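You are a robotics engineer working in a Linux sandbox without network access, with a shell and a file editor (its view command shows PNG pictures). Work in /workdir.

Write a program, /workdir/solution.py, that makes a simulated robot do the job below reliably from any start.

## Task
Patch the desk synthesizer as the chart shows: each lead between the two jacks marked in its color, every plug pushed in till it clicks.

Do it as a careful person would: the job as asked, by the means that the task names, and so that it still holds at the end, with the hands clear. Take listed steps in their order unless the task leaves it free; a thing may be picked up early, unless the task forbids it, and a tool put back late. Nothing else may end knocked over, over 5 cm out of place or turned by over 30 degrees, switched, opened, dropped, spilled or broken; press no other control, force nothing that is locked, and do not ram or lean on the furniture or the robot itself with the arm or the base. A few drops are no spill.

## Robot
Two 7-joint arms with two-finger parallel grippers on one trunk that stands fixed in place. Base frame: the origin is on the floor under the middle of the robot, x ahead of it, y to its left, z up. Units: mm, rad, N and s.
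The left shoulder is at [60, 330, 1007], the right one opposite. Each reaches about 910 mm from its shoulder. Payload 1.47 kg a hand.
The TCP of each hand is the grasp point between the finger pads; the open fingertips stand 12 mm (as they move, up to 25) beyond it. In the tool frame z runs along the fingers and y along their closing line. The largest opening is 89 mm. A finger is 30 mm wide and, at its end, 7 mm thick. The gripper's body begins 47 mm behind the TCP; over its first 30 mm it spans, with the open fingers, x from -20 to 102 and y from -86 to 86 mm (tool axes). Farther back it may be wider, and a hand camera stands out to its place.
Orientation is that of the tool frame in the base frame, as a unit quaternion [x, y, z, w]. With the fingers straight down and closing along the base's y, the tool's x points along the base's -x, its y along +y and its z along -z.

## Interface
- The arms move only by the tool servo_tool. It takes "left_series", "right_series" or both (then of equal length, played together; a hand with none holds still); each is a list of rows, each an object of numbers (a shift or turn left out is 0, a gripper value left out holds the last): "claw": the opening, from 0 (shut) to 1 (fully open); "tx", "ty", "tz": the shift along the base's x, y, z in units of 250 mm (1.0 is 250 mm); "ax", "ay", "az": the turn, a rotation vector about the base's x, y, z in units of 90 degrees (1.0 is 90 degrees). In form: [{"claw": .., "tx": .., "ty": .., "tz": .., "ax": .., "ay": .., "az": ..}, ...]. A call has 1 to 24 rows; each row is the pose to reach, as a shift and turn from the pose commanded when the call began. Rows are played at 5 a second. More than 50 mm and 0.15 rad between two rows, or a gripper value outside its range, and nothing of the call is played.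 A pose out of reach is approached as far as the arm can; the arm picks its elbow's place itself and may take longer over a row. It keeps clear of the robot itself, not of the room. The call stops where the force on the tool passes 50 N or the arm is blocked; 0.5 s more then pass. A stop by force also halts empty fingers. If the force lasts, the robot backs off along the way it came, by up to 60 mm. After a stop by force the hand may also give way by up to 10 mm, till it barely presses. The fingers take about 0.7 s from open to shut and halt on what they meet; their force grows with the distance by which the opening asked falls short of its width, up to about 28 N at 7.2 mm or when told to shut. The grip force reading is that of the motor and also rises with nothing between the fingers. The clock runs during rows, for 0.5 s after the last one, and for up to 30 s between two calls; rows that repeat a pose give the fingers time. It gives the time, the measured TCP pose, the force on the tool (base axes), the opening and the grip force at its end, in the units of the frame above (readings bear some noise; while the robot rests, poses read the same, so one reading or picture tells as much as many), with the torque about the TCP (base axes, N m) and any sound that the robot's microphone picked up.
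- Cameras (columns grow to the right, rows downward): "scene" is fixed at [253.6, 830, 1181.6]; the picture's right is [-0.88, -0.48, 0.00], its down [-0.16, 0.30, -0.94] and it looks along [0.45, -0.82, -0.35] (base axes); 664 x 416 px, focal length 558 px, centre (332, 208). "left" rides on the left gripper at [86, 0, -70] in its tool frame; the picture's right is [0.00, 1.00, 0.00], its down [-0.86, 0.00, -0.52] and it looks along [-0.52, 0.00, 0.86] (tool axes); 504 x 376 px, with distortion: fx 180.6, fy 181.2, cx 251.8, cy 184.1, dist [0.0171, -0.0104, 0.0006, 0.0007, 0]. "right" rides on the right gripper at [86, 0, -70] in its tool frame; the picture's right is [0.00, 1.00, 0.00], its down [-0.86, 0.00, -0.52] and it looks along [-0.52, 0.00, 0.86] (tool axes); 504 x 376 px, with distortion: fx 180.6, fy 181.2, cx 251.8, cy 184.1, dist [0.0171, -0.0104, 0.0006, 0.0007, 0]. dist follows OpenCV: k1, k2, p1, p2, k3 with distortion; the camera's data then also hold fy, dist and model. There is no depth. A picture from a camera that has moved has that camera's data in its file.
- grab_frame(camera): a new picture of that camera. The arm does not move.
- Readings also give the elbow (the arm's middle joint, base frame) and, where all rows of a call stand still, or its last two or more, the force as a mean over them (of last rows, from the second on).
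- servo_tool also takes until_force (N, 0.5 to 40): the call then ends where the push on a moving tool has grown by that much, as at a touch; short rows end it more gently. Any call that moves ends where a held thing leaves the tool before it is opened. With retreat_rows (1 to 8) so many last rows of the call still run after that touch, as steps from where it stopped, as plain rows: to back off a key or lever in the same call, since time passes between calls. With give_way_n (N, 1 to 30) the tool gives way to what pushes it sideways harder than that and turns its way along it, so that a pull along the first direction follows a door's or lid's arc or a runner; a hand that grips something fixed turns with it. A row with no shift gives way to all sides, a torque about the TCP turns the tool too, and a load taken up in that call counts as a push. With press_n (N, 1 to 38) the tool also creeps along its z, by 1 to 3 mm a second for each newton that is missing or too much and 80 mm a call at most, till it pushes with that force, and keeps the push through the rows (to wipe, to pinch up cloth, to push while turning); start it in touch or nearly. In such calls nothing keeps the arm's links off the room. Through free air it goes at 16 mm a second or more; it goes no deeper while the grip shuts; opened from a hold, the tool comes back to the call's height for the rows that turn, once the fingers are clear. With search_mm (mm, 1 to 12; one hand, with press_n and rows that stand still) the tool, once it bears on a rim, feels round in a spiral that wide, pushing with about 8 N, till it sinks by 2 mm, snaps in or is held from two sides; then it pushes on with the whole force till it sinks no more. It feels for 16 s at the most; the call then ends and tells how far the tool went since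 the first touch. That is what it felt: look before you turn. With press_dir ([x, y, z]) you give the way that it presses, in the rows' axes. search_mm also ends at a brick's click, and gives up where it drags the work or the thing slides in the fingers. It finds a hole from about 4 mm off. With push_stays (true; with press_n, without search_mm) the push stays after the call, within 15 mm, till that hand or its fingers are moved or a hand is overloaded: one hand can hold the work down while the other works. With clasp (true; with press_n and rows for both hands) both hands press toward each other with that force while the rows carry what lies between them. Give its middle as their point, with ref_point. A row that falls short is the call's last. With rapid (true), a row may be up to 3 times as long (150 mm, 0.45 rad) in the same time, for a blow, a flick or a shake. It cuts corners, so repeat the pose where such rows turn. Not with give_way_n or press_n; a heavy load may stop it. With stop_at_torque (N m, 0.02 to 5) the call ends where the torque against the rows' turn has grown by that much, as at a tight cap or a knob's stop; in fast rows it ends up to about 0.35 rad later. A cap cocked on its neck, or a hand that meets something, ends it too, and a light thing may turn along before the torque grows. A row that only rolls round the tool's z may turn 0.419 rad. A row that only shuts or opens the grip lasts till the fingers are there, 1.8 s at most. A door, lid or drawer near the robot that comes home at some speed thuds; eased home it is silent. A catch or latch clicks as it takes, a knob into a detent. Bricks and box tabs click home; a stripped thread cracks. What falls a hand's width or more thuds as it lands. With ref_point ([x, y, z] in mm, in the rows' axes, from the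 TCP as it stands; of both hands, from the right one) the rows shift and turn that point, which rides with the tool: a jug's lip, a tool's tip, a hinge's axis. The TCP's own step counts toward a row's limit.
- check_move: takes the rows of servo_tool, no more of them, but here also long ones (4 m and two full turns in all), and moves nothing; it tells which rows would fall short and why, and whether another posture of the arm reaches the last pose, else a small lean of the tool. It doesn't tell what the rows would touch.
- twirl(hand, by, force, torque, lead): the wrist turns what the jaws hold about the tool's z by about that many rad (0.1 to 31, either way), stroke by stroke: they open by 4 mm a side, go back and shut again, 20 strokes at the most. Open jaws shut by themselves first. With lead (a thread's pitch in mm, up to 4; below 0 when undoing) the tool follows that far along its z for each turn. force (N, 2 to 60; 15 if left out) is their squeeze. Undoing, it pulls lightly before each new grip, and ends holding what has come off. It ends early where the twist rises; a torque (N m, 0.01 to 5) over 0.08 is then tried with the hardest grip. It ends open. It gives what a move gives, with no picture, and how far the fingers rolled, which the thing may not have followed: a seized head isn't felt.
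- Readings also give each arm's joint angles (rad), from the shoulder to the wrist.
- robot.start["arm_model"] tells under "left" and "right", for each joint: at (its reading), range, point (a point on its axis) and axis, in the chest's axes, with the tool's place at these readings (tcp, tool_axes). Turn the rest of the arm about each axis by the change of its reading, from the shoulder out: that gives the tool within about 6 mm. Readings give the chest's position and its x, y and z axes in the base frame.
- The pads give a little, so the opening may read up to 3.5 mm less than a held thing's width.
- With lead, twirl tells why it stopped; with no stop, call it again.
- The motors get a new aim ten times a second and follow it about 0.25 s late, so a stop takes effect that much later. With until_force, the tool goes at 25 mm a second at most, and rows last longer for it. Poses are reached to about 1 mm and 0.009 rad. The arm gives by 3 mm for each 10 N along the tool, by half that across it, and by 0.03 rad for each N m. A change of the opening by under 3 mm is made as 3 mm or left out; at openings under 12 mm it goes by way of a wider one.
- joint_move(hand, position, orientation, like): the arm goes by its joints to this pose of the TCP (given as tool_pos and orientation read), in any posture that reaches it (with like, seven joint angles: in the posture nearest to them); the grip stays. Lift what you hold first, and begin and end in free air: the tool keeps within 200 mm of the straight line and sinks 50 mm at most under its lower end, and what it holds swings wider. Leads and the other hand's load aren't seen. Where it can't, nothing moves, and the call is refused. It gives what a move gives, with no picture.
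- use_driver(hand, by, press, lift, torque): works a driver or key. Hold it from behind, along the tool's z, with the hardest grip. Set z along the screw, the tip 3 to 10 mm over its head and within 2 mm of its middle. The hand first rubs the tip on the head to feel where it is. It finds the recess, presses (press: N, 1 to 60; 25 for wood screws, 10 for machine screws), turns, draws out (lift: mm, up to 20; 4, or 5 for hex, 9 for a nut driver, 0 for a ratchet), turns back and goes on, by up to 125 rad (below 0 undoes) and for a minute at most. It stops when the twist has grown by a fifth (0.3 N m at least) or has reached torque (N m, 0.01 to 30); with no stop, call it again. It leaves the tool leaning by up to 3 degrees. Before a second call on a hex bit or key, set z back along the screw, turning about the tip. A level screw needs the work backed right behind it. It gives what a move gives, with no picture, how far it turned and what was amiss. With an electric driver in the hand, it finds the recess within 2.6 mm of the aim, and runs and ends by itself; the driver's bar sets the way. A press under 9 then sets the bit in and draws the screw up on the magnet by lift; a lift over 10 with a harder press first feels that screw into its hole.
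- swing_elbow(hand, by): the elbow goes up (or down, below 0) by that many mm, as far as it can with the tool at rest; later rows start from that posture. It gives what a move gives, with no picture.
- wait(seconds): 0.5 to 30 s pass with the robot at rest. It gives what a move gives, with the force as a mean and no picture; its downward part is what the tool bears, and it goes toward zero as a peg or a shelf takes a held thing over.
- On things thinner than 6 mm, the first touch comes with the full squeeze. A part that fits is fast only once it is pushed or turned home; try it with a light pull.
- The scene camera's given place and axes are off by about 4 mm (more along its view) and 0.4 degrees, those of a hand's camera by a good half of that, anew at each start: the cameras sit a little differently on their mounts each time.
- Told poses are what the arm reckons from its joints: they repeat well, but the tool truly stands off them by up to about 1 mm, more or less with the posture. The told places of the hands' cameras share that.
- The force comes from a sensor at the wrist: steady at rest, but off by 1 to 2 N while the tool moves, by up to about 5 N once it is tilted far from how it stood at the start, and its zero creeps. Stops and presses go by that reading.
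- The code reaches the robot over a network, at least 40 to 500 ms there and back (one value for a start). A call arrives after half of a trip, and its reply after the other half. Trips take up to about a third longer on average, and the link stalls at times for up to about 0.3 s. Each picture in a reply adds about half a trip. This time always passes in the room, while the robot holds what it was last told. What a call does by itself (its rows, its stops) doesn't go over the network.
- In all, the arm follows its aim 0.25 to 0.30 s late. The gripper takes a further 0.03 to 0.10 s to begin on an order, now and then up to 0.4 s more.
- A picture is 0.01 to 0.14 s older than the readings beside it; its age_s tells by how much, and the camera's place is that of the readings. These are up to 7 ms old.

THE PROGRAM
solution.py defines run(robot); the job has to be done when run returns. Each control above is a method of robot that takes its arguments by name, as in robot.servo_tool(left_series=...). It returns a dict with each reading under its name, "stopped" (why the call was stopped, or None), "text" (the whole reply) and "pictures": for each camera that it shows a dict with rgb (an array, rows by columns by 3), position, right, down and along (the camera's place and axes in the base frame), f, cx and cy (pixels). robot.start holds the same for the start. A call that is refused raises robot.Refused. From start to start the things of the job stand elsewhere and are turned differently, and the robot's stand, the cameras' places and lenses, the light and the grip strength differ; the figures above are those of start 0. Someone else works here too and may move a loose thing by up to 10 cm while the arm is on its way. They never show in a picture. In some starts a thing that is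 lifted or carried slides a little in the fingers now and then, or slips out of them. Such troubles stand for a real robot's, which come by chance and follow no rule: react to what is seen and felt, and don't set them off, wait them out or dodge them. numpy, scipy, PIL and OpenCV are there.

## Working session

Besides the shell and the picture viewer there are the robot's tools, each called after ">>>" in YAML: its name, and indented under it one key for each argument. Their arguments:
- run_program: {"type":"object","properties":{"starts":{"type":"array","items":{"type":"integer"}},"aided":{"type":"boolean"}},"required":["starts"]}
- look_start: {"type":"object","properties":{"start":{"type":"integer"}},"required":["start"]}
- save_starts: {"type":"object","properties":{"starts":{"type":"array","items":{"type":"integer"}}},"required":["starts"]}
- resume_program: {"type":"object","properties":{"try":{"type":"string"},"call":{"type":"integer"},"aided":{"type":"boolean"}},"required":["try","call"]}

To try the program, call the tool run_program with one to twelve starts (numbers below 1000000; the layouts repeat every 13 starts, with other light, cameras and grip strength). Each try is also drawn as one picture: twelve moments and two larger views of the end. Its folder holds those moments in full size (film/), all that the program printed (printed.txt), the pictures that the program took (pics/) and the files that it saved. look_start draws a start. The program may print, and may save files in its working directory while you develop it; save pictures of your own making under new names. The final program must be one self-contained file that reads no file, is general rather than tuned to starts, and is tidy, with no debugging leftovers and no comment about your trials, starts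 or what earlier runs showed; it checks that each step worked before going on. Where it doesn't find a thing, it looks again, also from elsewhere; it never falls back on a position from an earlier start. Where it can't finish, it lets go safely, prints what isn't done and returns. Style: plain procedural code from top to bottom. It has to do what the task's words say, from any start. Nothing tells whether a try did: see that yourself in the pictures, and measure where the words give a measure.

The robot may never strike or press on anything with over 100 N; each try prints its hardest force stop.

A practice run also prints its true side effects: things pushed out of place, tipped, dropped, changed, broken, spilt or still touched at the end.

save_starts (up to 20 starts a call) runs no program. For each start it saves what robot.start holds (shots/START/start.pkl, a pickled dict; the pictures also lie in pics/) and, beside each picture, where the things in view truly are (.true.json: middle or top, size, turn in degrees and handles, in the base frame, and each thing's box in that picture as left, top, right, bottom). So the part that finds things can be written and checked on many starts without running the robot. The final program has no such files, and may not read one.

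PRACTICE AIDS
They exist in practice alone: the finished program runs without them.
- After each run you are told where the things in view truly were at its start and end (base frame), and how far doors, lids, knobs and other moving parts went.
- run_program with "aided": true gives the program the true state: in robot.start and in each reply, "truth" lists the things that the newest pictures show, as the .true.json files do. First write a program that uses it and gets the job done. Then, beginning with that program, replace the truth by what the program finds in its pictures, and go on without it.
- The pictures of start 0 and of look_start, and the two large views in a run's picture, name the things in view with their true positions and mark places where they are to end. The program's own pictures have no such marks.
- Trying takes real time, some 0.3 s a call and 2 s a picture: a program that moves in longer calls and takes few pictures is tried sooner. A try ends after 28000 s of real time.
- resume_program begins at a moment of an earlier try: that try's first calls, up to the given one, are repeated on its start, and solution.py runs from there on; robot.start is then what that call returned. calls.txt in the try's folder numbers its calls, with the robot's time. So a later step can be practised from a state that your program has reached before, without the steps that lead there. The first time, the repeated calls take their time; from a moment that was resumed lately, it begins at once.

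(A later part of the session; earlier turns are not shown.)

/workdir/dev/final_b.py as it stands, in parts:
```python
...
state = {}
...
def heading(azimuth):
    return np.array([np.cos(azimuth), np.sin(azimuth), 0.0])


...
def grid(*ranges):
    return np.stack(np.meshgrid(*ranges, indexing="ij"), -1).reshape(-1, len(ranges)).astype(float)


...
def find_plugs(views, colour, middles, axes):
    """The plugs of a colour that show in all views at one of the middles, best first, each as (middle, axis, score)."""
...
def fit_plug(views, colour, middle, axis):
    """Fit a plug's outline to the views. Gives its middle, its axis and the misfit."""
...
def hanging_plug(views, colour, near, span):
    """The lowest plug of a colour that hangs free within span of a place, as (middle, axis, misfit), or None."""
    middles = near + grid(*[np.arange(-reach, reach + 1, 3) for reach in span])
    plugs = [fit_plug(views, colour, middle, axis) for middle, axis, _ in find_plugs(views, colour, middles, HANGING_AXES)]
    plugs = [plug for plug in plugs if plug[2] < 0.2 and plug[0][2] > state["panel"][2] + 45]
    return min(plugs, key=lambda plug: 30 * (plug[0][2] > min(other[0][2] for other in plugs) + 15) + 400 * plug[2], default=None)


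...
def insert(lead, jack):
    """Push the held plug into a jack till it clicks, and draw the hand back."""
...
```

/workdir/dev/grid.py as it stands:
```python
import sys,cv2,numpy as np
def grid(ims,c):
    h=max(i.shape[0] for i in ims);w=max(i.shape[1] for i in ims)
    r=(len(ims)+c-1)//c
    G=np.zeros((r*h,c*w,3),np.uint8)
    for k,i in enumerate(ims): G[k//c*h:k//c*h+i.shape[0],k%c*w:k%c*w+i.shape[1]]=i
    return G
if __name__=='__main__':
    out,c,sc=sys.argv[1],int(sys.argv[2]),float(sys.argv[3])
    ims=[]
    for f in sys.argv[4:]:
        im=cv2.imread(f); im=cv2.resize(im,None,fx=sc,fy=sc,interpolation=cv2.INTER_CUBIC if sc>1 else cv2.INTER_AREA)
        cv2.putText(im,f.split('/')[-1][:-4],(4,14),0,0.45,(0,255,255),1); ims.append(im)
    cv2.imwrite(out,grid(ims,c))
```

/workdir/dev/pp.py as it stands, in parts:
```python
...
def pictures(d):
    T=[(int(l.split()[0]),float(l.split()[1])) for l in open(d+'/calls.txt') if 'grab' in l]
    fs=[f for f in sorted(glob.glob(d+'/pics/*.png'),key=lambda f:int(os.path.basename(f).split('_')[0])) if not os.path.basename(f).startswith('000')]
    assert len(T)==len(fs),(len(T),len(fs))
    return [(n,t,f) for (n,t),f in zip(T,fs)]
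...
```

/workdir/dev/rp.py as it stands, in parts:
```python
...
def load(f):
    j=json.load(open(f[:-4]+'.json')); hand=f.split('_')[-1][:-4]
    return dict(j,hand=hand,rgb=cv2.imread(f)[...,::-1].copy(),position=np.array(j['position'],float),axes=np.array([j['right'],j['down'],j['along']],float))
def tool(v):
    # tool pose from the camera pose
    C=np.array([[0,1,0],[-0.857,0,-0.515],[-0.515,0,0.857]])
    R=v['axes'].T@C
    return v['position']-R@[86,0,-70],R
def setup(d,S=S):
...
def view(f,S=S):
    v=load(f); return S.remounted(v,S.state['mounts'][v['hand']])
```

```bash
cd /workdir && python dev/strip.py; cp dev/final_b.py solution.py; sed -n 288,312p src/p5_job.py; cat src/p3_plug.py; cat src/p1_cam.py
```

```text
1159 lines; longest 139
    position, axes = pose(hand)
    along = tilted(np.arctan2(y - shoulder(hand)[1], 700), np.radians(50))[:, 2]
    LOG('put down', y)  #DBG
    go({hand: (np.append(position[:2], 1200), axes)}, speed=130)
    axes = Rotation.align_vectors([along], [axes[:, 2]])[0].as_matrix() @ axes
    for x, height in ((640, 460), (790, 310), (700, 215), (615, 135), (540, 60)):
        go({hand: (np.array([x, y, table_height() + height]), axes)}, speed=130)
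    look(hand, 'laid')  #DBG
    set_fingers(hand, 30)
    go({hand: (pose(hand)[0] - 50 * along + 30 * UP, axes)}, speed=100)


# ---------------------------------------------------------------- inserting a plug

# Where a plug's middle is held for inserting it: ahead of the TCP and below it.
GRIP_AHEAD, GRIP_BELOW = 10.0, 15.0
PIN_LENGTH = PIN_TIP - BODY_FRONT


def catching_pose(middle, axis, azimuth, steep):
    """The pose in which the fingers take a hanging plug, level enough for the camera to pass its cable, the wrist off the table."""
    lean = np.cross(-UP, axis)
    leaning = turn(lean * np.arcsin(np.linalg.norm(lean)) / max(np.linalg.norm(lean), 1e-9))
    pitch = np.arcsin(axis @ heading(azimuth))
    wrist_clear = np.arccos(max(table_height() + 135 - middle[2], -HAND_LENGTH) / HAND_LENGTH)
# ---------------------------------------------------------------- plugs

def plug_scores(views, maps, middles, axis):
    """How well a plug with this axis shows at each of the middles: body and cable coloured, flanks and front not."""
    body = [(s, t) for s in (-12, -5, 1, 7) for t in (-3.5, 0, 3.5)]
    flanks = [(s, t) for s in (-12, -3, 7) for t in (-9.5, 9.5)]
    front, neck, tail = [(19, -3), (19, 3), (25, 0)], [(-25, -7), (-25, 7)], [(-22, 0), (-28, 0), (-34, 0)]
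    parts = ((body, 0.8), (flanks, -0.6), (front, -0.4), (neck, -0.25), (tail, 0.2))
    spots = np.vstack([part for part, _ in parts])
    weights = np.concatenate([np.full(len(part), weight / len(part)) for part, weight in parts])
    scores = []
    for view, image in zip(views, maps):
        sideways = unit(np.cross(axis, middles - view["position"]))
        scores.append(sample(image, view, middles[:, None] + spots[:, :1] * axis + spots[:, 1:] * sideways[:, None]) @ weights)
    return (np.mean(scores, 0) + np.min(scores, 0)) / 2


def find_plugs(views, colour, middles, axes):
    """The plugs of a colour that show in all views at one of the middles, best first, each as (middle, axis, score)."""
    maps = [colour_map(view, colour) for view in views]
    for view, image in zip(views, maps):
        middles = middles[sample(cv2.blur(image, (4, 4)), view, middles) > 0.55]
    if not len(middles):
        return []
    middles = middles[::1 + len(middles) // 6000]
    scores = np.array([plug_scores(views, maps, middles, axis) for axis in axes])
    plugs = []
    while len(plugs) < 2 and scores.max() > 0.45:
        i, j = np.unravel_index(scores.argmax(), scores.shape)
        plugs.append((middles[j], axes[i], scores[i, j]))
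        scores[:, np.linalg.norm(middles - middles[j], axis=1) < 22] = 0
    return plugs


def rod_cover(view, directions, middle, axis, start, end, radius, softness):
    """How far, from 0 to 1, each ray of a camera is covered by a rod along the axis."""
    offset = view["position"] - middle
    cosine = directions @ axis
    sine = np.sqrt(np.maximum(1 - cosine ** 2, 1e-4))
    miss = abs(np.cross(directions, axis) @ offset) / sine
    nearest = (offset @ axis - cosine * (directions @ offset)) / sine ** 2
    bulge = np.sqrt(np.maximum(radius ** 2 - miss ** 2, 0.25)) * abs(cosine)
    edges = np.array([radius - miss, (nearest - start) * sine + bulge, (end - nearest) * sine + bulge])
    return np.prod(0.5 + 0.5 * np.tanh(edges / softness), 0)


def pixels_around(view, points, margin):
    """The picture's pixels that lie within a margin of the points' outline."""
    mask = np.zeros(view["rgb"].shape[:2], np.uint8)
    outline = cv2.convexHull(np.clip(project(view, points), -999, 999).round().astype(np.int32))
    cv2.fillConvexPoly(mask, outline, 1)
    cv2.polylines(mask, [outline], True, 1, 2 * int(margin))
    return np.argwhere(mask)[:, ::-1]


def fit_plug(views, colour, middle, axis):
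    """Fit a plug's outline to the views. Gives its middle, its axis and the misfit."""
    patches = []
    for view in views:
        pixel_size = np.linalg.norm(middle - view["position"]) / view["f"]
        pixels = pixels_around(view, middle + np.outer([-18, 12], axis), 12 / pixel_size)
        if len(pixels):
            seen, rgb = colour_map(view, colour)[pixels[:, 1], pixels[:, 0]], view["rgb"][pixels[:, 1], pixels[:, 0]]
            # A pixel that is burnt out to white may show the plug or not.
            trust = 1 - (1 - seen) * ramp(np.median(rgb, 1), 232, 246)
            patches.append((view, rays(view, pixels), seen, trust, pixel_size))

    def pose(x):
        return middle + x[:3], unit(axis + x[3:6] / 30)

    def residuals(x):
        errors = []
        for view, directions, seen, trust, pixel_size in patches:
            rods = ((BODY_BACK - x[6], BODY_FRONT + x[6], BODY_RADIUS + x[6]), (SLEEVE_END, 0, 3.4 + x[6]), (-45, 0, 2 + x[6]))
            cover = np.max([rod_cover(view, directions, *pose(x), *rod, pixel_size) for rod in rods], 0)
            errors.append((cover - seen) * trust * pixel_size)
        return np.concatenate(errors + [x * 0.05])

    x = least_squares(residuals, np.zeros(7), loss="soft_l1", f_scale=0.3, max_nfev=30).x
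    # Colour that is missing inside the outline counts in full; colour around it may be a cable behind the plug.
    errors = residuals(x)[:-7]
    return *pose(x), np.sum(errors ** 2 * np.where(errors > 0, 1, 0.3)) / (312 * len(patches))


LEVEL_AXES = np.array([heading(angle) for angle in np.radians(np.arange(0, 360, 10))])
HANGING_AXES = unit(grid(np.arange(-0.75, 0.8, 0.25), np.arange(-0.75, 0.8, 0.25), [-1]))


def on_open_table(view, points):
    """Which of the points are neither under nor behind the synthesizer or the chart in a view."""
    panel, chart = state["panel"], state["chart"]
    sight = view["position"] - points
    hidden = np.zeros(len(points), bool)
    for height in np.linspace(0, PANEL_RISE - BODY_RADIUS + 2, 4):
        passing = (points + sight * height / sight[:, 2:] - panel[:3]) @ board_axes(panel[3]).T
        hidden |= np.all(abs(passing[:, :2]) < [190, 88], 1)
    board = board_axes(chart[3], np.pi / 2 - chart[4])
    start, way = (points - chart[:3]) @ board.T, sight @ board.T
    crossing = start[:, 0] - way[:, 0] * start[:, 2] / way[:, 2]
    return ~hidden & ((start[:, 2] > 0) | (abs(crossing) > 215))


def lying_plugs(view, colour):
    """The plugs of a colour that lie on the table in a view, best first, each as (middle, axis, score)."""
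    middles = grid(np.arange(470, 1000, 2), np.arange(-720, 721, 2), [table_height() + BODY_RADIUS])
    plugs = find_plugs([view], colour, middles[on_open_table(view, middles)], LEVEL_AXES)
    LOG('lying', colour, [(m.round(1).tolist(), round(float(e), 2)) for m, a, e in plugs])  #DBG
    return [plug for plug in plugs if plug[2] > max(0.6, plugs[0][2] - 0.25)]


def hanging_plug(views, colour, near, span):
    """The lowest plug of a colour that hangs free within span of a place, as (middle, axis, misfit), or None."""
    middles = near + grid(*[np.arange(-reach, reach + 1, 3) for reach in span])
    plugs = [fit_plug(views, colour, middle, axis) for middle, axis, _ in find_plugs(views, colour, middles, HANGING_AXES)]
    LOG('hanging', colour, *[x for plug in plugs for x in plug])  #DBG
    plugs = [plug for plug in plugs if plug[2] < 0.2 and plug[0][2] > state["panel"][2] + 45]
    return min(plugs, key=lambda plug: 30 * (plug[0][2] > min(other[0][2] for other in plugs) + 15) + 400 * plug[2], default=None)


# ---------------------------------------------------------------- cables

def cable_holds(views, colour, spots):
    """Those of the spots at which a lead's cable shows in all views, its directions there and how good each is to pinch.

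    The directions are level and point away from the shoulder."""
    owns = [colour_map(sharpened(view), colour) for view in views]
    for view, own in zip(views, owns):
        spots = spots[sample(own, view, spots) > 0.4]
    spots = spots[::1 + len(spots) // 3000]

    def strip(images, directions, lengths, widths):
        offsets = grid(lengths, widths)
        points = spots[:, None] + offsets[:, :1] * directions[:, None] + offsets[:, 1:] * np.cross(UP, directions)[:, None]
        return np.array([sample(image, view, points) for image, view in zip(images, views)])

    axes = np.array([heading(angle) for angle in np.radians(np.arange(-90, 90, 5))])
    along, footprint = np.arange(-16, 17, 4), np.arange(-8, 28, 2)
    lines = np.array([(strip(owns, axis, along, [-1, 0, 1]).mean(2) - strip(owns, axis, along, [-5, 5]).mean(2)).min(0)
                      for axis in axes[:, None]])
    directions = axes[lines.argmax(0)]
    directions *= np.sign(np.sum(directions * (spots - shoulder(views[0]["hand"])), 1))[:, None]

    # The fingertips must come down neither on another lead nor on this one's other end.
    beside = strip([lead_map(view) for view in views], directions, footprint, [-14, -12, -10, -8, -6.5, 6.5, 8, 10, 12, 14])
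    crowded = ramp(beside.min(0).sum(1), 1, 8)

    # The table's edge draws a line too, but the ground on its two sides differs.
    grounds = [warmth(view) for view in views]
    step = abs(np.mean(strip(grounds, directions, along, [8, 11, 14]) - strip(grounds, directions, along, [-8, -11, -14]), (0, 2)))
    return spots, directions, lines.max(0) - 1.2 * crowded - 0.6 * ramp(step, 0.2, 0.45)


def along_cable(spots, ends):
    """For each spot of a cable, how far it is along the cable to the nearest of the ends, and the first step on that way."""
    points = np.vstack([spots, ends])
    gaps = cdist(points, points)
    costs = np.where(gaps < 45, gaps + 0.2 + 1.5 * np.maximum(gaps - 14, 0), 0)
    lengths, previous, _ = dijkstra(costs, indices=range(len(spots), len(points)), min_only=True, return_predecessors=True)
    return lengths[:len(spots)], points[np.maximum(previous[:len(spots)], 0)] - spots


# ---------------------------------------------------------------- pictures

def remounted(view, error):
    """The view with its camera shifted and turned by a mounting error (six numbers, camera axes)."""
    return dict(view, position=view["position"] + error[:3] @ view["axes"], axes=turn(error[3:]) @ view["axes"])


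def project(view, points):
    seen = (points - view["position"]) @ view["axes"].T
    depth = np.maximum(seen[..., 2], 1e-3)
    x, y = seen[..., 0] / depth, seen[..., 1] / depth
    k1, k2, p1, p2, _ = view["dist"]
    r2 = np.minimum(x * x + y * y, 3.6)
    radial = 1 + k1 * r2 + k2 * r2 * r2
    column = view["cx"] + view["f"] * (x * radial + 2 * p1 * x * y + p2 * (r2 + 2 * x * x))
    row = view["cy"] + view["fy"] * (y * radial + 2 * p2 * x * y + p1 * (r2 + 2 * y * y))
    return np.stack([column, row], -1)


def rays(view, pixels):
    lens = np.array([[view["f"], 0, view["cx"]], [0, view["fy"], view["cy"]], [0, 0, 1]])
    flat = cv2.undistortPoints(pixels.reshape(-1, 1, 2).astype(float), lens, np.array(view["dist"], float))[:, 0]
    return unit(np.column_stack([flat, np.ones(len(flat))]) @ view["axes"])


def sample(image, view, points):
    """The image's values where the points show in the view, and 0 outside it."""
    pixels = np.clip(project(view, points), -9, 9999).astype(np.float32).reshape(-1, 2)
    padded = np.resize(pixels, (len(pixels) // 1024 + 1, 1024, 2))
    values = cv2.remap(image, padded, None, cv2.INTER_LINEAR)
    return values.reshape(-1, *image.shape[2:])[:len(pixels)].reshape(*points.shape[:-1], *image.shape[2:])


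def ramp(value, start, end):
    return np.clip((value - start) / (end - start), 0, 1)


def hsv(view):
    """Hue, saturation and value without the camera's colour cast. What is burnt out stays so."""
    gains = 1 / state["casts"][view["hand"]]
    rgb = view["rgb"] * (gains + (1 - gains) * ramp(view["rgb"].astype(np.float32), 235, 255))
    return cv2.split(cv2.cvtColor(np.minimum(rgb / 255, 1).astype(np.float32), cv2.COLOR_RGB2HSV))


def warmth(view):
    return np.log((view["rgb"][..., 0] + np.float32(10)) / (view["rgb"][..., 2] + np.float32(10)))


def sharpened(view):
    """The view with thin lines set off more strongly from their ground, so that far cables keep their colour."""
    ground = cv2.medianBlur(view["rgb"], 9).astype(np.float32)
    return dict(view, rgb=np.clip(ground + 1.8 * (cv2.GaussianBlur(view["rgb"].astype(np.float32), (0, 0), 0.5) - ground), 0, 255))


def colour_map(view, colour):
    """For each pixel, from 0 to 1, how well it matches a lead's colour."""
    hue, saturation, value = hsv(view)
    middle, width = HUES[colour]
    off = abs((hue - middle + 180) % 360 - 180)
    match = ramp(off, width + 2, width - 2) * ramp(value, 0.08, 0.16)
    if colour == "yellow":
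        return match * ramp(hue, 38, 45) * ramp(saturation, 0.18, 0.28)
    if colour != "orange":
        palest = 0.42 if colour == "red" else 0.22
        return match * ramp(saturation, palest, palest + 0.18)
    # Orange shares its hue with wood, but is brighter or more saturated than the wood around it.
    wood = match * (saturation > 0.28) * (saturation < 0.64) + np.float32(1e-6)

    def around(image):
        return (cv2.blur(image * wood, (71, 71)) + 0.05 * np.mean(image * wood)) / (cv2.blur(wood, (71, 71)) + 0.05 * wood.mean())

    red, green, _ = cv2.split(view["rgb"].astype(np.float32) + 5)
    brighter = np.log(np.maximum(red / around(red), green / around(green)))
    excess = 0.9 * ramp(brighter, 0.1, 0.3) + np.clip(saturation - around(saturation) - 0.07, 0, 1) / 0.15
    glare = (value > 0.98) & (saturation < 0.62) & (abs(hue - 42) < 8)
    return np.maximum(match, glare) * np.clip(excess + np.minimum(brighter, 0), 0, 1) * ramp(saturation, 0.26, 0.36)


def lead_map(view):
    """For each pixel, from 0 to 1, whether something thin in any lead's colour stands out from its ground."""
    logs = np.log(view["rgb"] + np.float32(10)) - np.log(cv2.medianBlur(view["rgb"], 31) + np.float32(10))
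    return ramp(np.max([colour_map(view, colour) for colour in HUES], 0), 0.5, 0.9) * ramp(abs(logs).max(2), 0.2, 0.35)
```

```bash
cd /workdir && cat src/p2_panel.py; cat dev/rp.py dev/pp.py dev/kin.py dev/strip.py dev/build.sh; ls runs | tail -30
```

```text
# ---------------------------------------------------------------- the panel and the chart

def design_score(view, middles, axes, knob_height):
    """How well the panel's design, with its blue and grey stripes and dark knobs, shows at each of the middles."""
    logs = cv2.GaussianBlur(np.log(view["rgb"].astype(np.float32) + 10), (0, 0), 1.0)
    blueness, lightness = logs[..., 2] - logs[..., 0], logs.mean(2)

    def at(image, points):
        return sample(image, view, middles[:, None] + points @ axes)

    borders = grid(MODULES[:4] + 34, [-68, -30, 10, 45], [0])
    steps = (at(blueness, borders + [7, 0, 0]) - at(blueness, borders - [7, 0, 0])) * np.repeat([1, -1, 1, -1], 4)
    dark = np.minimum(at(lightness, KNOBS + [22, 0, 0]), at(lightness, KNOBS - [22, 0, 0])) - at(lightness, KNOBS + [0, 0, knob_height])
    return np.clip(steps / 0.2, -1, 1).mean(1) + np.clip(dark / 0.7, -0.3, 1).mean(1)


def search_design(view, middles, axes_at, knob_height):
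    """The middle and azimuth at which the design shows best, or None."""
    best, best_score = None, 1.2
    for azimuth in np.radians(np.arange(-40, 41, 4)):
        scores = design_score(view, middles, axes_at(azimuth), knob_height)
        if scores.max() > best_score:
            best, best_score = np.append(middles[scores.argmax()], azimuth), scores.max()
    LOG('design', best, float(best_score))  #DBG
    return best


def hole_map(view, panel, step=0.5):
    """The panel seen from straight above, with high values at small dark spots; also its points."""
    across, back = np.arange(-190, 190, step), np.arange(-105, 105, step)
    points = on_panel(panel, grid(across, back, [0])).reshape(len(across), len(back), 3)
    light = np.log(sample(view["rgb"].astype(np.float32).mean(2), view, points) + 15)
    light = cv2.GaussianBlur(light, (0, 0), 0.7 / step)
    ring = [np.roll(light, np.round(3.3 / step * heading(angle)[:2]).astype(int), (0, 1)) for angle in np.arange(12) * np.pi / 6]
    return np.min(ring, 0) - light, light, points


def find_holes(view, panel, least_depth=0.15):
    """The places, at the panel's height, of the small dark spots in a view: jacks, screws and some strays."""
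    depth, light, points = hole_map(view, panel)
    peaks = (depth == cv2.dilate(depth, np.ones((9, 9)))) & (depth > least_depth)
    holes = []
    for i, j in np.argwhere(peaks[5:-5, 5:-5]):
        window = np.s_[i:i + 11, j:j + 11]
        level = np.exp(light[i + 5, j + 5]) * (0.3 + 0.7 * np.exp(depth[i + 5, j + 5]))
        weight = np.clip(level - np.exp(light[window]), 0, None) * (np.hypot(*np.ogrid[-5:6, -5:6]) < 4.5)
        holes.append(np.tensordot(weight, points[window], 2) / weight.sum())
    return np.array(holes).reshape(-1, 3)


def match_marks(view, panel, reach):
    """The jacks and screws that show within reach of where they are expected: their numbers and pixels."""
    holes = find_holes(view, panel)
    if not len(holes):
        return np.zeros(0, int), np.zeros((0, 2))
    flat = (holes - panel[:3]) @ board_axes(panel[3])[:2].T
    best, best_votes = None, -1
    for spin, scale in itertools.product(np.linspace(-1, 1, 9) * reach / 200, 1 + np.linspace(-1, 1, 5) * reach / 300):
        gaps = flat - scale * (MARKS @ turn(spin * UP))[:, None, :2]
        for shift in gaps[np.linalg.norm(gaps, axis=2) < reach]:
            misses = np.linalg.norm(gaps - shift, axis=2)
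            votes = np.clip(1 - (misses.min(1) / 2.5) ** 2, 0, 1).sum()
            if votes > best_votes:
                best, best_votes = misses, votes
    if best is None:
        return np.zeros(0, int), np.zeros((0, 2))
    numbers = np.flatnonzero(best.min(1) < 2.5)
    return numbers, project(view, holes[best.argmin(1)[numbers]])


def fit_panel(views, panel, reach, play):
    """Fit the panel's place and both cameras' mounting errors to the marks in the views.

    play scales how far the cameras may sit from where the views have them.
    Gives the panel, the errors by hand and the count of marks that agree."""
    matches = [match_marks(view, panel, reach) for view in views]
    spread = play * np.array([2, 2, 4, 0.005, 0.005, 0.005] * 2)

    def misses(x):
        errors = {"left": x[4:10], "right": x[10:]}
        return np.vstack([project(remounted(view, errors[view["hand"]]), on_panel(x[:4], MARKS[numbers])) - pixels
                          for view, (numbers, pixels) in zip(views, matches)])

    def residuals(x):
        return np.r_[misses(x).ravel() / 0.5, x[4:] / spread, (x[:4] - panel) / [20, 20, 5 * play ** 2, 0.1]]

    x = least_squares(residuals, np.r_[panel, np.zeros(12)], loss="soft_l1", x_scale=np.r_[1, 1, 1, 0.01, spread]).x
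    LOG('panel', x[:3], np.degrees(x[3]), x[4:7], np.degrees(x[7:10]), x[10:13], np.degrees(x[13:]), [len(n) for n, _ in matches], float(np.median(np.linalg.norm(misses(x), axis=1))) if len(misses(x)) else 0)  #DBG
    return x[:4], {"left": x[4:10], "right": x[10:]}, int(np.sum(np.linalg.norm(misses(x), axis=1) < 1.5))


def colour_cast(views, panel):
    """Red, green and blue of the panel's grey stripes in a camera's views, with green as 1."""
    stripes = on_panel(panel, grid(np.add.outer(MODULES[::2], np.arange(-28, 29, 7)).ravel(), np.arange(-70, 71, 5), [0]))
    greys = np.vstack([sample(view["rgb"].astype(np.float32), view, stripes) for view in views])
    greys = greys[(greys.min(1) > 20) & (greys.max(1) < 250)]
    greys = greys[greys[:, 1] >= np.median(greys[:, 1])]
    return np.median(greys / greys[:, 1:2], 0)


def search_panel(view):
    middles = grid(np.arange(560, 880, 5), np.arange(-260, 261, 5), [TABLE_HEIGHT + PANEL_RISE])
    return search_design(view, middles, board_axes, 10)


def read_chart(view, table):
    """The two jacks marked in each colour, and the chart's place; None where it can't be read."""
    middles = grid(np.arange(800, 1150, 7), np.arange(-300, 301, 6), [table + CHART_RISE])
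    found = search_design(view, middles, lambda azimuth: CHART_SCALE * board_axes(azimuth, np.pi / 2 - CHART_LEAN), 0)
    if found is None:
        return None
    maps = np.dstack([dot_map(view, colour) for colour in HUES])
    disc = np.array([4 * heading(angle) for angle in np.arange(6) * np.pi / 3] + [np.zeros(3)])
    best, best_score = None, -1
    for change in grid(np.arange(-12, 13, 4), np.arange(-6, 7, 3), np.arange(-9, 10, 3), np.radians([-4, -2, 0, 2, 4])):
        chart = np.append(found + change, CHART_LEAN)
        marks = sample(maps, view, on_chart(chart, JACKS[:, None] + disc)).mean(1)
        score = np.sort(marks, 0)[-2:].sum()
        if score > best_score:
            best, best_score = (chart, marks), score
    chart, marks = best
    order = np.argsort(-marks, 0)
    ranked = np.take_along_axis(marks, order, 0)
    LOG('chart', chart, ranked[:3])  #DBG
    if np.any(ranked[1] < ranked[2] + 0.25) or len(set(order[:2].ravel())) < 2 * len(HUES):
        return None
    return {colour: sorted(order[:2, k], key=lambda jack: JACKS[jack, 0]) for k, colour in enumerate(HUES)}, chart


def dot_map(view, colour):
    """For each pixel, how well it matches a colour as printed on the chart."""
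    hue, saturation, _ = hsv(view)
    gaps = np.array([abs((hue - middle + 180) % 360 - 180) for middle in (358, 24, 49, 125, 217, 275)])
    return (gaps.argmin(0) == list(HUES).index(colour)) * ramp(saturation, 0.22, 0.42)


import sys,json,cv2,numpy as np
sys.path.insert(0,'/workdir/dev')
import final_b as S, pp
def load(f):
    j=json.load(open(f[:-4]+'.json')); hand=f.split('_')[-1][:-4]
    return dict(j,hand=hand,rgb=cv2.imread(f)[...,::-1].copy(),position=np.array(j['position'],float),axes=np.array([j['right'],j['down'],j['along']],float))
def tool(v):
    # tool pose from the camera pose
    C=np.array([[0,1,0],[-0.857,0,-0.515],[-0.515,0,0.857]])
    R=v['axes'].T@C
    return v['position']-R@[86,0,-70],R
def setup(d,S=S):
    P=pp.pictures(d); V=[load(f) for _,_,f in P[:16]]
    S.state.update(mounts={h:np.zeros(6) for h in S.SIDE})
    p=S.search_panel(V[2]); fv=V[3:6]
    p=max((S.fit_panel([v],p,18,1) for v in fv),key=lambda f:f[2])[0]; p=S.fit_panel(fv,p,6,1)[0]
    S.state['panel'],S.state['mounts'],n=S.fit_panel(V[6:16],p,8,1)
    S.state['casts']={h:S.colour_cast([v for v in V[6:16] if v['hand']==h],S.state['panel']) for h in S.SIDE}
    for v in V[6:16][::-1]:
        r=S.read_chart(S.remounted(v,S.state['mounts'][v['hand']]),S.table_height())
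        if r: S.state['chart']=r[1]; break
    return P
def view(f,S=S):
    v=load(f); return S.remounted(v,S.state['mounts'][v['hand']])
# usage: pp.py cols scale run start t0 t1 [step]  -> v/a.png  (program's own pictures between two times)
import sys,glob,cv2,json,os
sys.path.insert(0,'/workdir/dev')
from grid import grid
def pictures(d):
    T=[(int(l.split()[0]),float(l.split()[1])) for l in open(d+'/calls.txt') if 'grab' in l]
    fs=[f for f in sorted(glob.glob(d+'/pics/*.png'),key=lambda f:int(os.path.basename(f).split('_')[0])) if not os.path.basename(f).startswith('000')]
    assert len(T)==len(fs),(len(T),len(fs))
    return [(n,t,f) for (n,t),f in zip(T,fs)]
if __name__=='__main__':
    c=int(sys.argv[1]); sc=float(sys.argv[2]); d=f'/workdir/runs/{int(sys.argv[3]):03d}_start{sys.argv[4]}'
    t0,t1=float(sys.argv[5]),float(sys.argv[6]); step=int(sys.argv[7]) if len(sys.argv)>7 else 1
    ims=[]
    for n,t,f in pictures(d):
        if t0<=t<=t1:
            im=cv2.imread(f)[:345]; im=cv2.resize(im,None,fx=sc,fy=sc,interpolation=cv2.INTER_CUBIC if sc>1 else cv2.INTER_AREA)
            cv2.putText(im,f'call {n} {os.path.basename(f)[4:-4]} {t:.0f}s',(4,14),0,0.5,(0,255,255),1); ims.append(im)
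    cv2.imwrite('/workdir/v/a.png',grid(ims[::step],c)); print(len(ims))
import numpy as np, pickle
from scipy.spatial.transform import Rotation as Rot
from scipy.optimize import least_squares
M=pickle.load(open('/workdir/shots/0/start.pkl','rb'))['arm_model']
CH=np.array([0,0,1007.])
def fk(h,q,pts=False):
    m=M[h]; R=np.eye(3); t=np.zeros(3); P=[]
    for a,p,d in zip(m['axis'],m['point'],np.asarray(q)-m['at']):
        P.append(R@p+t+CH)
        r=Rot.from_rotvec(np.array(a)/np.linalg.norm(a)*d).as_matrix(); t=t+R@(p-r@p); R=R@r
    out=(R@m['tcp']+t+CH,R@np.array(m['tool_axes']).T)
    return out+(np.array(P),) if pts else out
def ik(h,p,R,q0,w=2.0):
    lo,hi=np.array(M[h]['range']).T; q0=np.clip(q0,lo+0.03,hi-0.03)
    def f(q):
        a,b=fk(h,q); return np.r_[a-p,300*Rot.from_matrix(b@R.T).as_rotvec(),w*(q-q0)]
    s=least_squares(f,q0,bounds=(lo+0.02,hi-0.02)); return s.x,np.linalg.norm(s.fun[:6])
import re, glob, ast
text = "".join(open(f).read() for f in sorted(glob.glob('/workdir/src/p*.py')))
text = "\n".join(l for l in text.split("\n") if not l.rstrip().endswith("#DBG"))
text = text.replace("#FINAL ", "")
subs = [
 ("def look(hand, tag=''):", "def look(hand):"),
 ("def look_from(hand, position, axes, width=None, tag=''):", "def look_from(hand, position, axes, width=None):"),
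 ("return look(hand, tag)", "return look(hand)"),
 ("look(hand, 'table')", "look(hand)"),
 (", 89, 'front')", ", 89)"), (", 89, 'panel')", ", 89)"), (", 89, 'sv')", ", 89)"),
 ("def watch(hand, place, azimuth, distance, tag=''):", "def watch(hand, place, azimuth, distance):"),
 (", 70, tag)", ", 70)"),
 (", 115, 'far_' + colour)", ", 115)"), (", 65, 'close_' + colour)", ", 65)"),
 (", axes, None, 'near_' + colour)", ", axes)"),
 ("look(hand, 'above_' + lead['colour'])", "look(hand)"),
]
for a, b in subs:
    assert text.count(a) == 1, (a, text.count(a))
    text = text.replace(a, b)
text = re.sub(r"\n{4,}", "\n\n\n", text)
tree = ast.parse(text)
assert "DBG" not in text and "LOG" not in text and "tag" not in re.findall(r"\w+", text) and "truth" not in text
open('/workdir/solution.py', 'w').write(text)

# unused names
used = {n.id for n in ast.walk(tree) if isinstance(n, ast.Name) and isinstance(n.ctx, ast.Load)}
for node in tree.body:
    if isinstance(node, (ast.FunctionDef, ast.ClassDef)) and node.name not in used and node.name != 'run': print('unused def', node.name)
    if isinstance(node, ast.Assign):
        for n in ast.walk(node):
            if isinstance(n, ast.Name) and isinstance(n.ctx, ast.Store) and n.id not in used: print('unused const', n.id)
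    if isinstance(node, (ast.Import, ast.ImportFrom)):
        for a in node.names:
            if (a.asname or a.name) not in used: print('unused import', a.name)
    if isinstance(node, ast.FunctionDef):
        loads = {n.id for n in ast.walk(node) if isinstance(n, ast.Name) and isinstance(n.ctx, ast.Load)}
        stores = {n.id for n in ast.walk(node) if isinstance(n, ast.Name) and isinstance(n.ctx, ast.Store)} | {a.arg for a in ast.walk(node) if isinstance(a, ast.arg)}
        for s in stores - loads - {'_'}: print('unused local', node.name, s)
print(len(text.split("\n")), 'lines; longest', max(map(len, text.split("\n"))))
cd /workdir; cat src/p*.py > solution.py; python -c "import ast;ast.parse(open('solution.py').read())"
041_start108
041_start109
041_start110
041_start111
042_start102
043_start102
044_start102
045_start102
046_start102
046_start103
046_start106
046_start112
046_start115
046_start116
046_start119
046_start128
047_start200
047_start201
047_start202
047_start203
047_start204
047_start205
047_start206
047_start207
047_start208
047_start209
047_start210
047_start212
048_start206
049_start206
```

```bash
cd /workdir && cat runs/047_start202/printed.txt; cat runs/047_start203/printed.txt; cat runs/047_start206/printed.txt; cat dev/peek.py; wc -l runs/047_start202/calls.txt; head -3 runs/047_start202/calls.txt | cut -c1-300; ls runs/047_start202
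```

```text
red lead: no hanging plug is to be seen
red lead: no hanging plug is to be seen
red lead: no hanging plug is to be seen
red lead: no hanging plug is to be seen
red lead: no hanging plug is to be seen
red lead: no hanging plug is to be seen
red lead: no hanging plug is to be seen
red lead: a hand could not get to its place
red lead: a hand could not get to its place
red lead: a hand could not get to its place
red lead: a hand could not get to its place
red lead: a hand could not get to its place
Stopped: a hand could not get to its place.
Not done: red lead (0 of 2 plugs in), orange lead (0 of 2 plugs in), yellow lead (0 of 2 plugs in), purple lead (0 of 2 plugs in)
green lead: it has to be laid out and taken again
red lead: it has to be laid out and taken again
red lead: it has to be laid out and taken again
red lead: it has to be laid out and taken again
red lead: no hanging plug is to be seen
red lead: no hanging plug is to be seen
red lead: no hanging plug is to be seen
red lead: no hanging plug is to be seen
red lead: no hanging plug is to be seen
All leads are patched as the chart shows.
purple lead: the jack does not show at its place
Not done: red lead (1 of 2 plugs in)
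import numpy as np, cv2
def run(robot):
    r = robot.start
    print(r["stopped"])
    for h in ("left", "right"):
        print(h, r[h + "_tool_pos"], r[h + "_orientation"], r[h + "_contact_force"], r[h + "_opening"], r[h + "_joint angles"], r[h + "_elbow"])
    for c in ("scene", "left", "right"):
        p = robot.grab_frame(camera=c)["pictures"][c]
        cv2.imwrite(f"a_{c}.png", p["rgb"][..., ::-1])
564 runs/047_start202/calls.txt
1 3.5 s servo_tool
2 8.0 s joint_move
3 9.0 s servo_tool
calls.txt
film
film.png
pics
printed.txt
solution.py
```

```bash
cd /workdir && awk 'NR>=440' runs/047_start202/calls.txt | cut -c1-120 | paste - - - | column -t | head -60; python dev/pp.py 4 0.8 47 202 780 2000 1
```

```text
32bash: column: command not found
```

View /workdir/runs/047_start202/film.png

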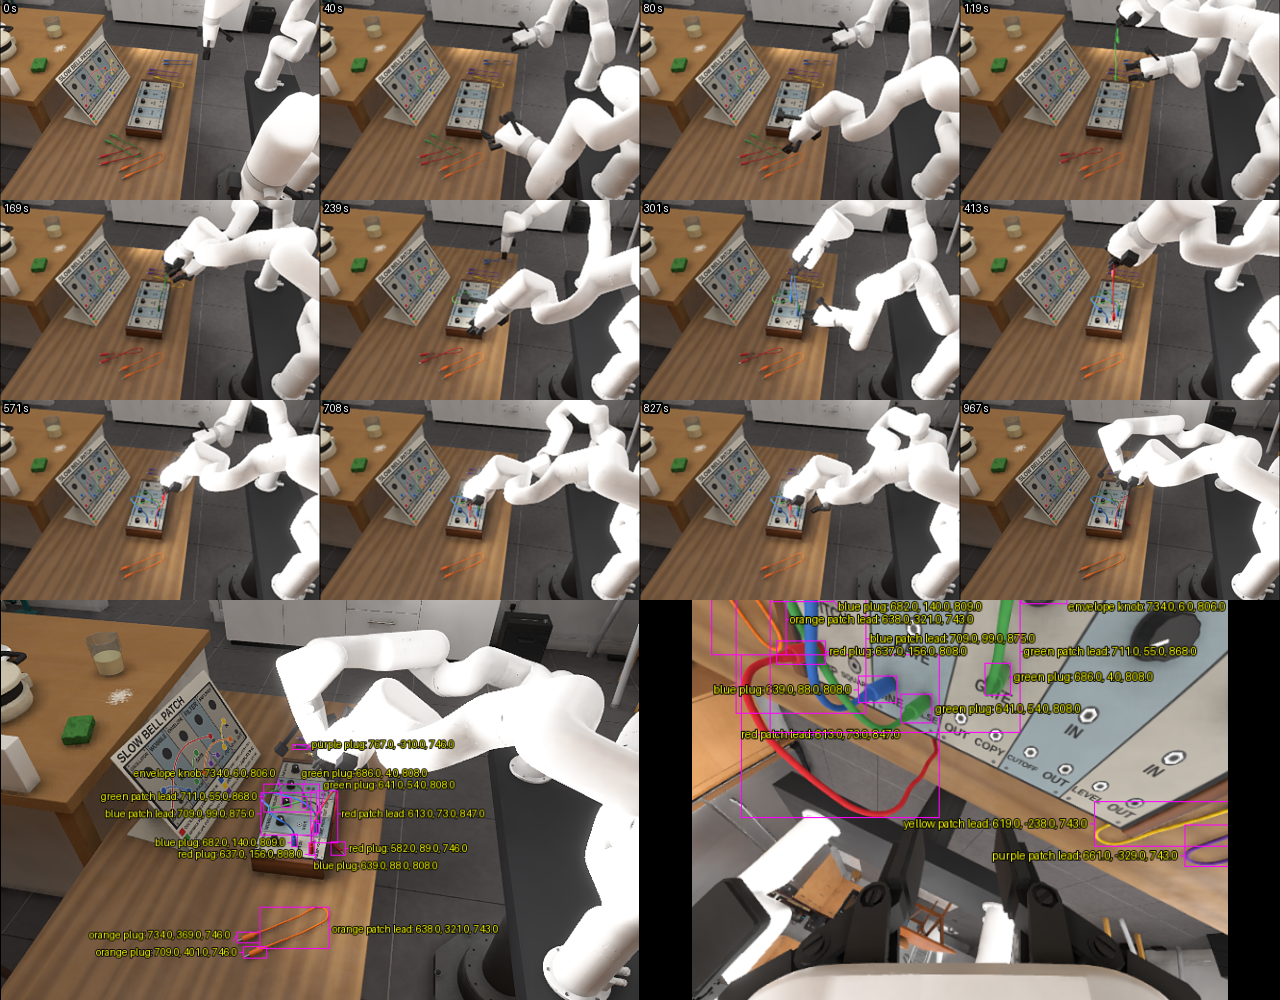

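```bash
cd /workdir && awk 'NR>=470' runs/047_start202/calls.txt | cut -c1-60 | paste - - - -; python - <<'E'
import sys; sys.path.insert(0,'dev')
import rp,pp,numpy as np
for n,t,f in pp.pictures('runs/047_start202'):
    if t>760:
        v=rp.load(f); p,R=rp.tool(v); z=R[:,2]
        print(n,t,v['hand'],p.round(),np.degrees([np.arctan2(z[1],z[0]),np.arccos(-z[2])]).round())
E
```

```text
470 805.2 s servo_tool	471 805.4 s grab_frame	472 807.9 s servo_tool	473 808.1 s grab_frame
474 811.3 s wait	475 812.7 s servo_tool	476 814.7 s servo_tool	477 817.8 s servo_tool
478 820.2 s servo_tool	479 824.0 s servo_tool	480 824.2 s grab_frame	481 827.4 s servo_tool
482 827.6 s grab_frame	483 829.5 s servo_tool	484 829.6 s grab_frame	485 832.4 s servo_tool
486 832.6 s grab_frame	487 835.0 s servo_tool	488 840.5 s servo_tool	489 841.7 s servo_tool
490 842.0 s grab_frame	491 844.4 s servo_tool	492 844.6 s grab_frame	493 847.7 s wait
494 850.5 s servo_tool	495 850.7 s grab_frame	496 853.1 s servo_tool	497 853.4 s grab_frame
498 856.6 s wait	499 858.6 s servo_tool	500 858.8 s grab_frame	501 861.3 s servo_tool
502 861.5 s grab_frame	503 864.7 s wait	504 867.5 s servo_tool	505 867.7 s grab_frame
506 870.1 s servo_tool	507 870.3 s grab_frame	508 873.7 s wait	509 875.0 s servo_tool
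510 877.0 s servo_tool	511 880.1 s servo_tool	512 882.5 s servo_tool	513 886.3 s servo_tool
514 886.5 s grab_frame	515 889.7 s servo_tool	516 889.9 s grab_frame	517 892.6 s servo_tool
518 892.8 s grab_frame	519 894.7 s servo_tool	520 894.9 s grab_frame	521 897.4 s servo_tool
522 903.2 s servo_tool	523 904.4 s servo_tool	524 904.5 s grab_frame	525 907.2 s servo_tool
526 907.4 s grab_frame	527 910.6 s wait	528 913.4 s servo_tool	529 913.5 s grab_frame
530 916.0 s servo_tool	531 916.2 s grab_frame	532 919.4 s wait	533 921.4 s servo_tool
534 921.5 s grab_frame	535 924.8 s servo_tool	536 925.0 s grab_frame	537 928.0 s servo_tool
538 928.2 s grab_frame	539 931.3 s servo_tool	540 931.5 s grab_frame	541 933.6 s servo_tool
542 933.8 s grab_frame	543 936.1 s servo_tool	544 937.9 s servo_tool	545 939.0 s servo_tool
546 944.0 s servo_tool	547 944.9 s servo_tool	548 946.3 s servo_tool	549 949.2 s servo_tool
550 951.2 s servo_tool	551 952.4 s servo_tool	552 953.3 s servo_tool	553 954.3 s servo_tool
554 956.6 s servo_tool	555 957.6 s servo_tool	556 958.6 s servo_tool	557 959.7 s servo_tool
558 960.7 s servo_tool	559 961.6 s servo_tool	560 962.6 s servo_tool	561 963.6 s servo_tool
562 964.5 s servo_tool	563 965.5 s servo_tool	564 966.9 s servo_tool	
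446 762.1 right [540. -61. 940.] [25. 62.]
448 765.5 right [580.  56. 860.] [22. 65.]
450 768.3 right [587. -33. 861.] [22. 66.]
452 770.4 right [ 593. -124.  862.] [22. 66.]
456 779.5 right [542.   7. 892.] [57. 80.]
458 782.2 right [497.  59. 891.] [23. 80.]
461 788.3 right [559.  -3. 892.] [67. 80.]
463 791.0 right [506.  43. 892.] [33. 80.]
466 796.4 right [542.   7. 892.] [57. 80.]
468 799.2 right [497.  59. 892.] [23. 80.]
471 805.4 right [558.  -2. 891.] [67. 80.]
473 808.1 right [507.  43. 892.] [32. 80.]
480 824.2 right [540. -61. 940.] [25. 62.]
482 827.6 right [580.  56. 862.] [22. 66.]
484 829.6 right [587. -34. 860.] [22. 66.]
486 832.6 right [ 594. -122.  862.] [22. 66.]
490 842.0 right [542.   7. 891.] [58. 80.]
492 844.6 right [497.  60. 891.] [23. 80.]
495 850.7 right [559.  -2. 892.] [67. 80.]
497 853.4 right [506.  43. 891.] [33. 80.]
500 858.8 right [543.   7. 891.] [57. 80.]
502 861.5 right [497.  59. 892.] [23. 80.]
505 867.7 right [559.  -2. 891.] [67. 80.]
507 870.3 right [506.  43. 892.] [33. 80.]
514 886.5 right [540. -62. 940.] [25. 62.]
516 889.9 right [581.  56. 861.] [22. 66.]
518 892.8 right [586. -33. 861.] [22. 66.]
520 894.9 right [ 593. -124.  861.] [22. 66.]
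524 904.5 right [542.   7. 892.] [58. 80.]
526 907.4 right [497.  59. 891.] [23. 80.]
529 913.5 right [560.  -3. 892.] [67. 80.]
531 916.2 right [505.  44. 891.] [33. 80.]
534 921.5 right [543.   7. 891.] [57. 80.]
536 925.0 right [498.  59. 893.] [23. 80.]
538 928.2 right [553.  68. 942.] [17. 80.]
540 931.5 right [586.  29. 942.] [63. 80.]
542 933.8 right [564.  45. 942.] [40. 80.]
```

```bash
cd /workdir && cp dev/peek.py solution.py; python dev/pp.py 3 0.9 47 202 920 2000 1
```

```text
5
```

View /workdir/v/a.png

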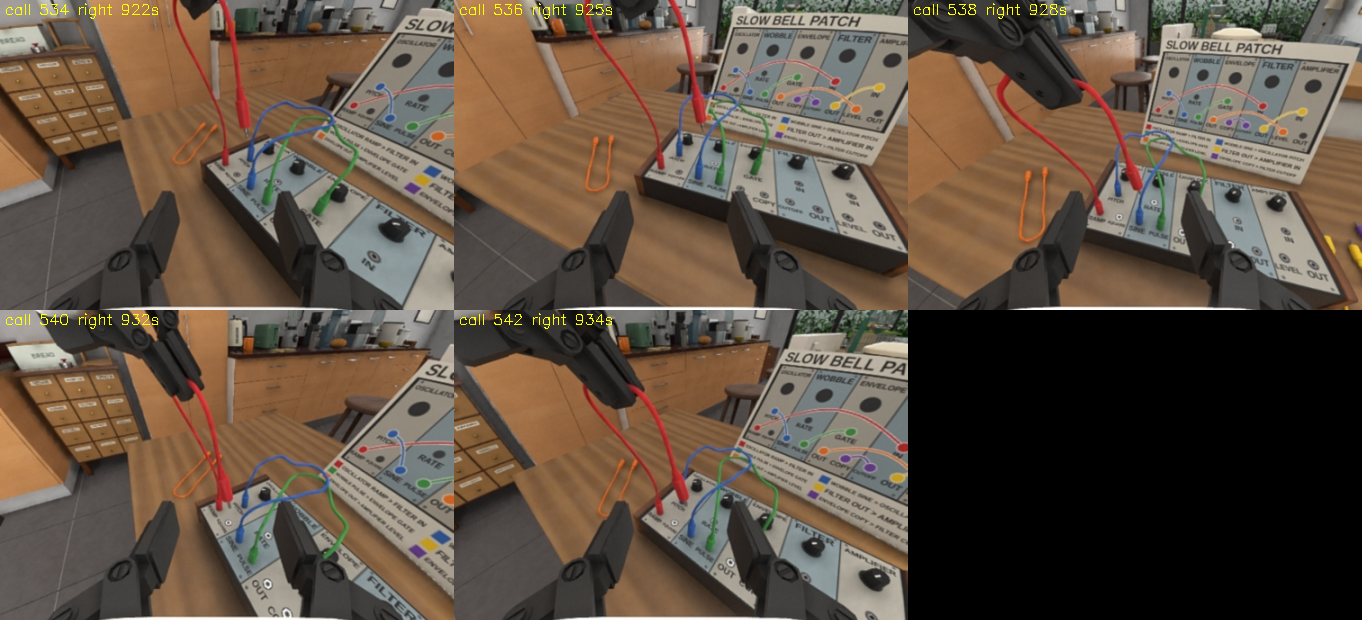

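>>> resume_program:
  try: "047_start202"
  call: 547

```text
start 202: the program ran to its end; ended at 946 s after 3 calls; force stops 0; side effects: sy red lead a is still touched; sy red lead is still touched; picture: runs/050_start202/film.png
truly, at the start (base frame, mm): red patch lead middle [744.0, 294.0, 744.0]; red plug middle [826.0, 362.0, 746.0], turned -61.0 degrees; red plug middle [844.0, 328.0, 746.0], turned -62.0 degrees; blue patch lead middle [587.0, -467.0, 743.0]; blue plug middle [687.0, -428.0, 746.0], turned -79.0 degrees; blue plug middle [694.0, -468.0, 746.0], turned -79.0 degrees; green patch lead middle [744.0, 263.0, 745.0]; green plug middle [849.0, 247.0, 746.0], turned -109.0 degrees; green plug middle [835.0, 208.0, 746.0], turned -112.0 degrees; yellow patch lead middle [619.0, -238.0, 743.0]; yellow plug middle [725.0, -234.0, 746.0], turned -98.0 degrees; yellow plug middle [720.0, -273.0, 746.0], turned -98.0 degrees; orange patch lead middle [639.0, 320.0, 743.0]; orange plug middle [709.0, 401.0, 746.0], turned -52.0 degrees; orange plug middle [734.0, 369.0, 746.0], turned -52.0 degrees; purple patch lead middle [661.0, -329.0, 743.0]
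truly, at the end (base frame, mm): red patch lead middle [618.0, 109.0, 931.0]; red plug middle [594.0, 1.0, 906.0], turned 121.0 degrees; red plug middle [637.0, 156.0, 808.0], turned 74.0 degrees; blue patch lead middle [709.0, 99.0, 875.0]; blue plug middle [682.0, 140.0, 809.0], turned -73.0 degrees; blue plug middle [639.0, 88.0, 808.0], turned -62.0 degrees; green patch lead middle [711.0, 55.0, 868.0]; green plug middle [641.0, 54.0, 808.0], turned -105.0 degrees; green plug middle [686.0, 4.0, 808.0], turned -117.0 degrees; yellow patch lead middle [619.0, -238.0, 743.0]; orange patch lead middle [638.0, 321.0, 743.0]; orange plug middle [709.0, 401.0, 746.0], turned -52.0 degrees; orange plug middle [734.0, 369.0, 746.0], turned -54.0 degrees; purple patch lead middle [661.0, -329.0, 743.0]; purple plug middle [767.0, -310.0, 746.0], turned -91.0 degrees; envelope knob middle [734.0, 6.0, 806.0], turned to 0.0 degrees (shut 0.0, open 270.0)
truly, parts that move: envelope knob turns from 0 (shut) to 270 (open) degrees: 0 at the start, 0 to 0 on the way, 0 at the end
None
left [606.5, 69.4, 974.3] [0.717, -0.652, 0.242, -0.05] [2.5, -9.3, -19.5] 2.7 [-0.119, 0.18, 0.572, 2.032, -0.096, 0.463, -0.979] [159.0, 312.9, 1286.9]
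right [612.3, 4.9, 914.9] [0.959, 0.191, -0.164, -0.128] [-2.2, 9.8, 19.3] 12.2 [0.283, 1.232, 0.806, 0.358, -0.384, 1.868, 0.216] [326.0, -213.2, 1069.8]
```

```bash
cd /workdir && cp dev/final_b.py solution.py; cat > dev/t202.py <<'E'
import sys; sys.path.insert(0,'dev')
import rp,pp,numpy as np
S=rp.S
np.set_printoptions(precision=2,suppress=True)
P=rp.setup('runs/047_start202')
D={n:f for n,t,f in P}
print(S.state['panel'])
far=[rp.view(D[n]) for n in (534,536)]
close=[rp.view(D[n]) for n in (538,540,542)]
p,R=rp.tool(rp.load(D[542])); print(p)
near=p+65*S.heading(0.7)-(10+16.25)*S.UP
print('near',near)
for span in ((24,24,15),):
    middles = near + S.grid(*[np.arange(-r, r + 1, 3) for r in span])
    for m,a,s in S.find_plugs(close,'red',middles,S.HANGING_AXES):
        print(m,a,s, S.fit_plug(close,'red',m,a))
print(S.hanging_plug(close,'red',near,(24,24,15)))
print(S.hanging_plug(far,'red',near,(60,60,60)))
E
python dev/t202.py
```

```text
[694.39   4.88 796.1    0.04]
[564.4   45.4  942.01]
near [614.12  87.27 915.76]
[611.12  84.27 915.76] [ 0.   -0.24 -0.97] 0.8640737285216649 (array([613.49,  87.23, 918.89]), array([ 0.14, -0.18, -0.97]), np.float64(0.0815037425671056))
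(array([613.49,  87.23, 918.89]), array([ 0.14, -0.18, -0.97]), np.float64(0.0815037425671056))
(array([615.51,  87.75, 916.76]), array([ 0.17, -0.18, -0.97]), np.float64(0.022881873763896207))
```

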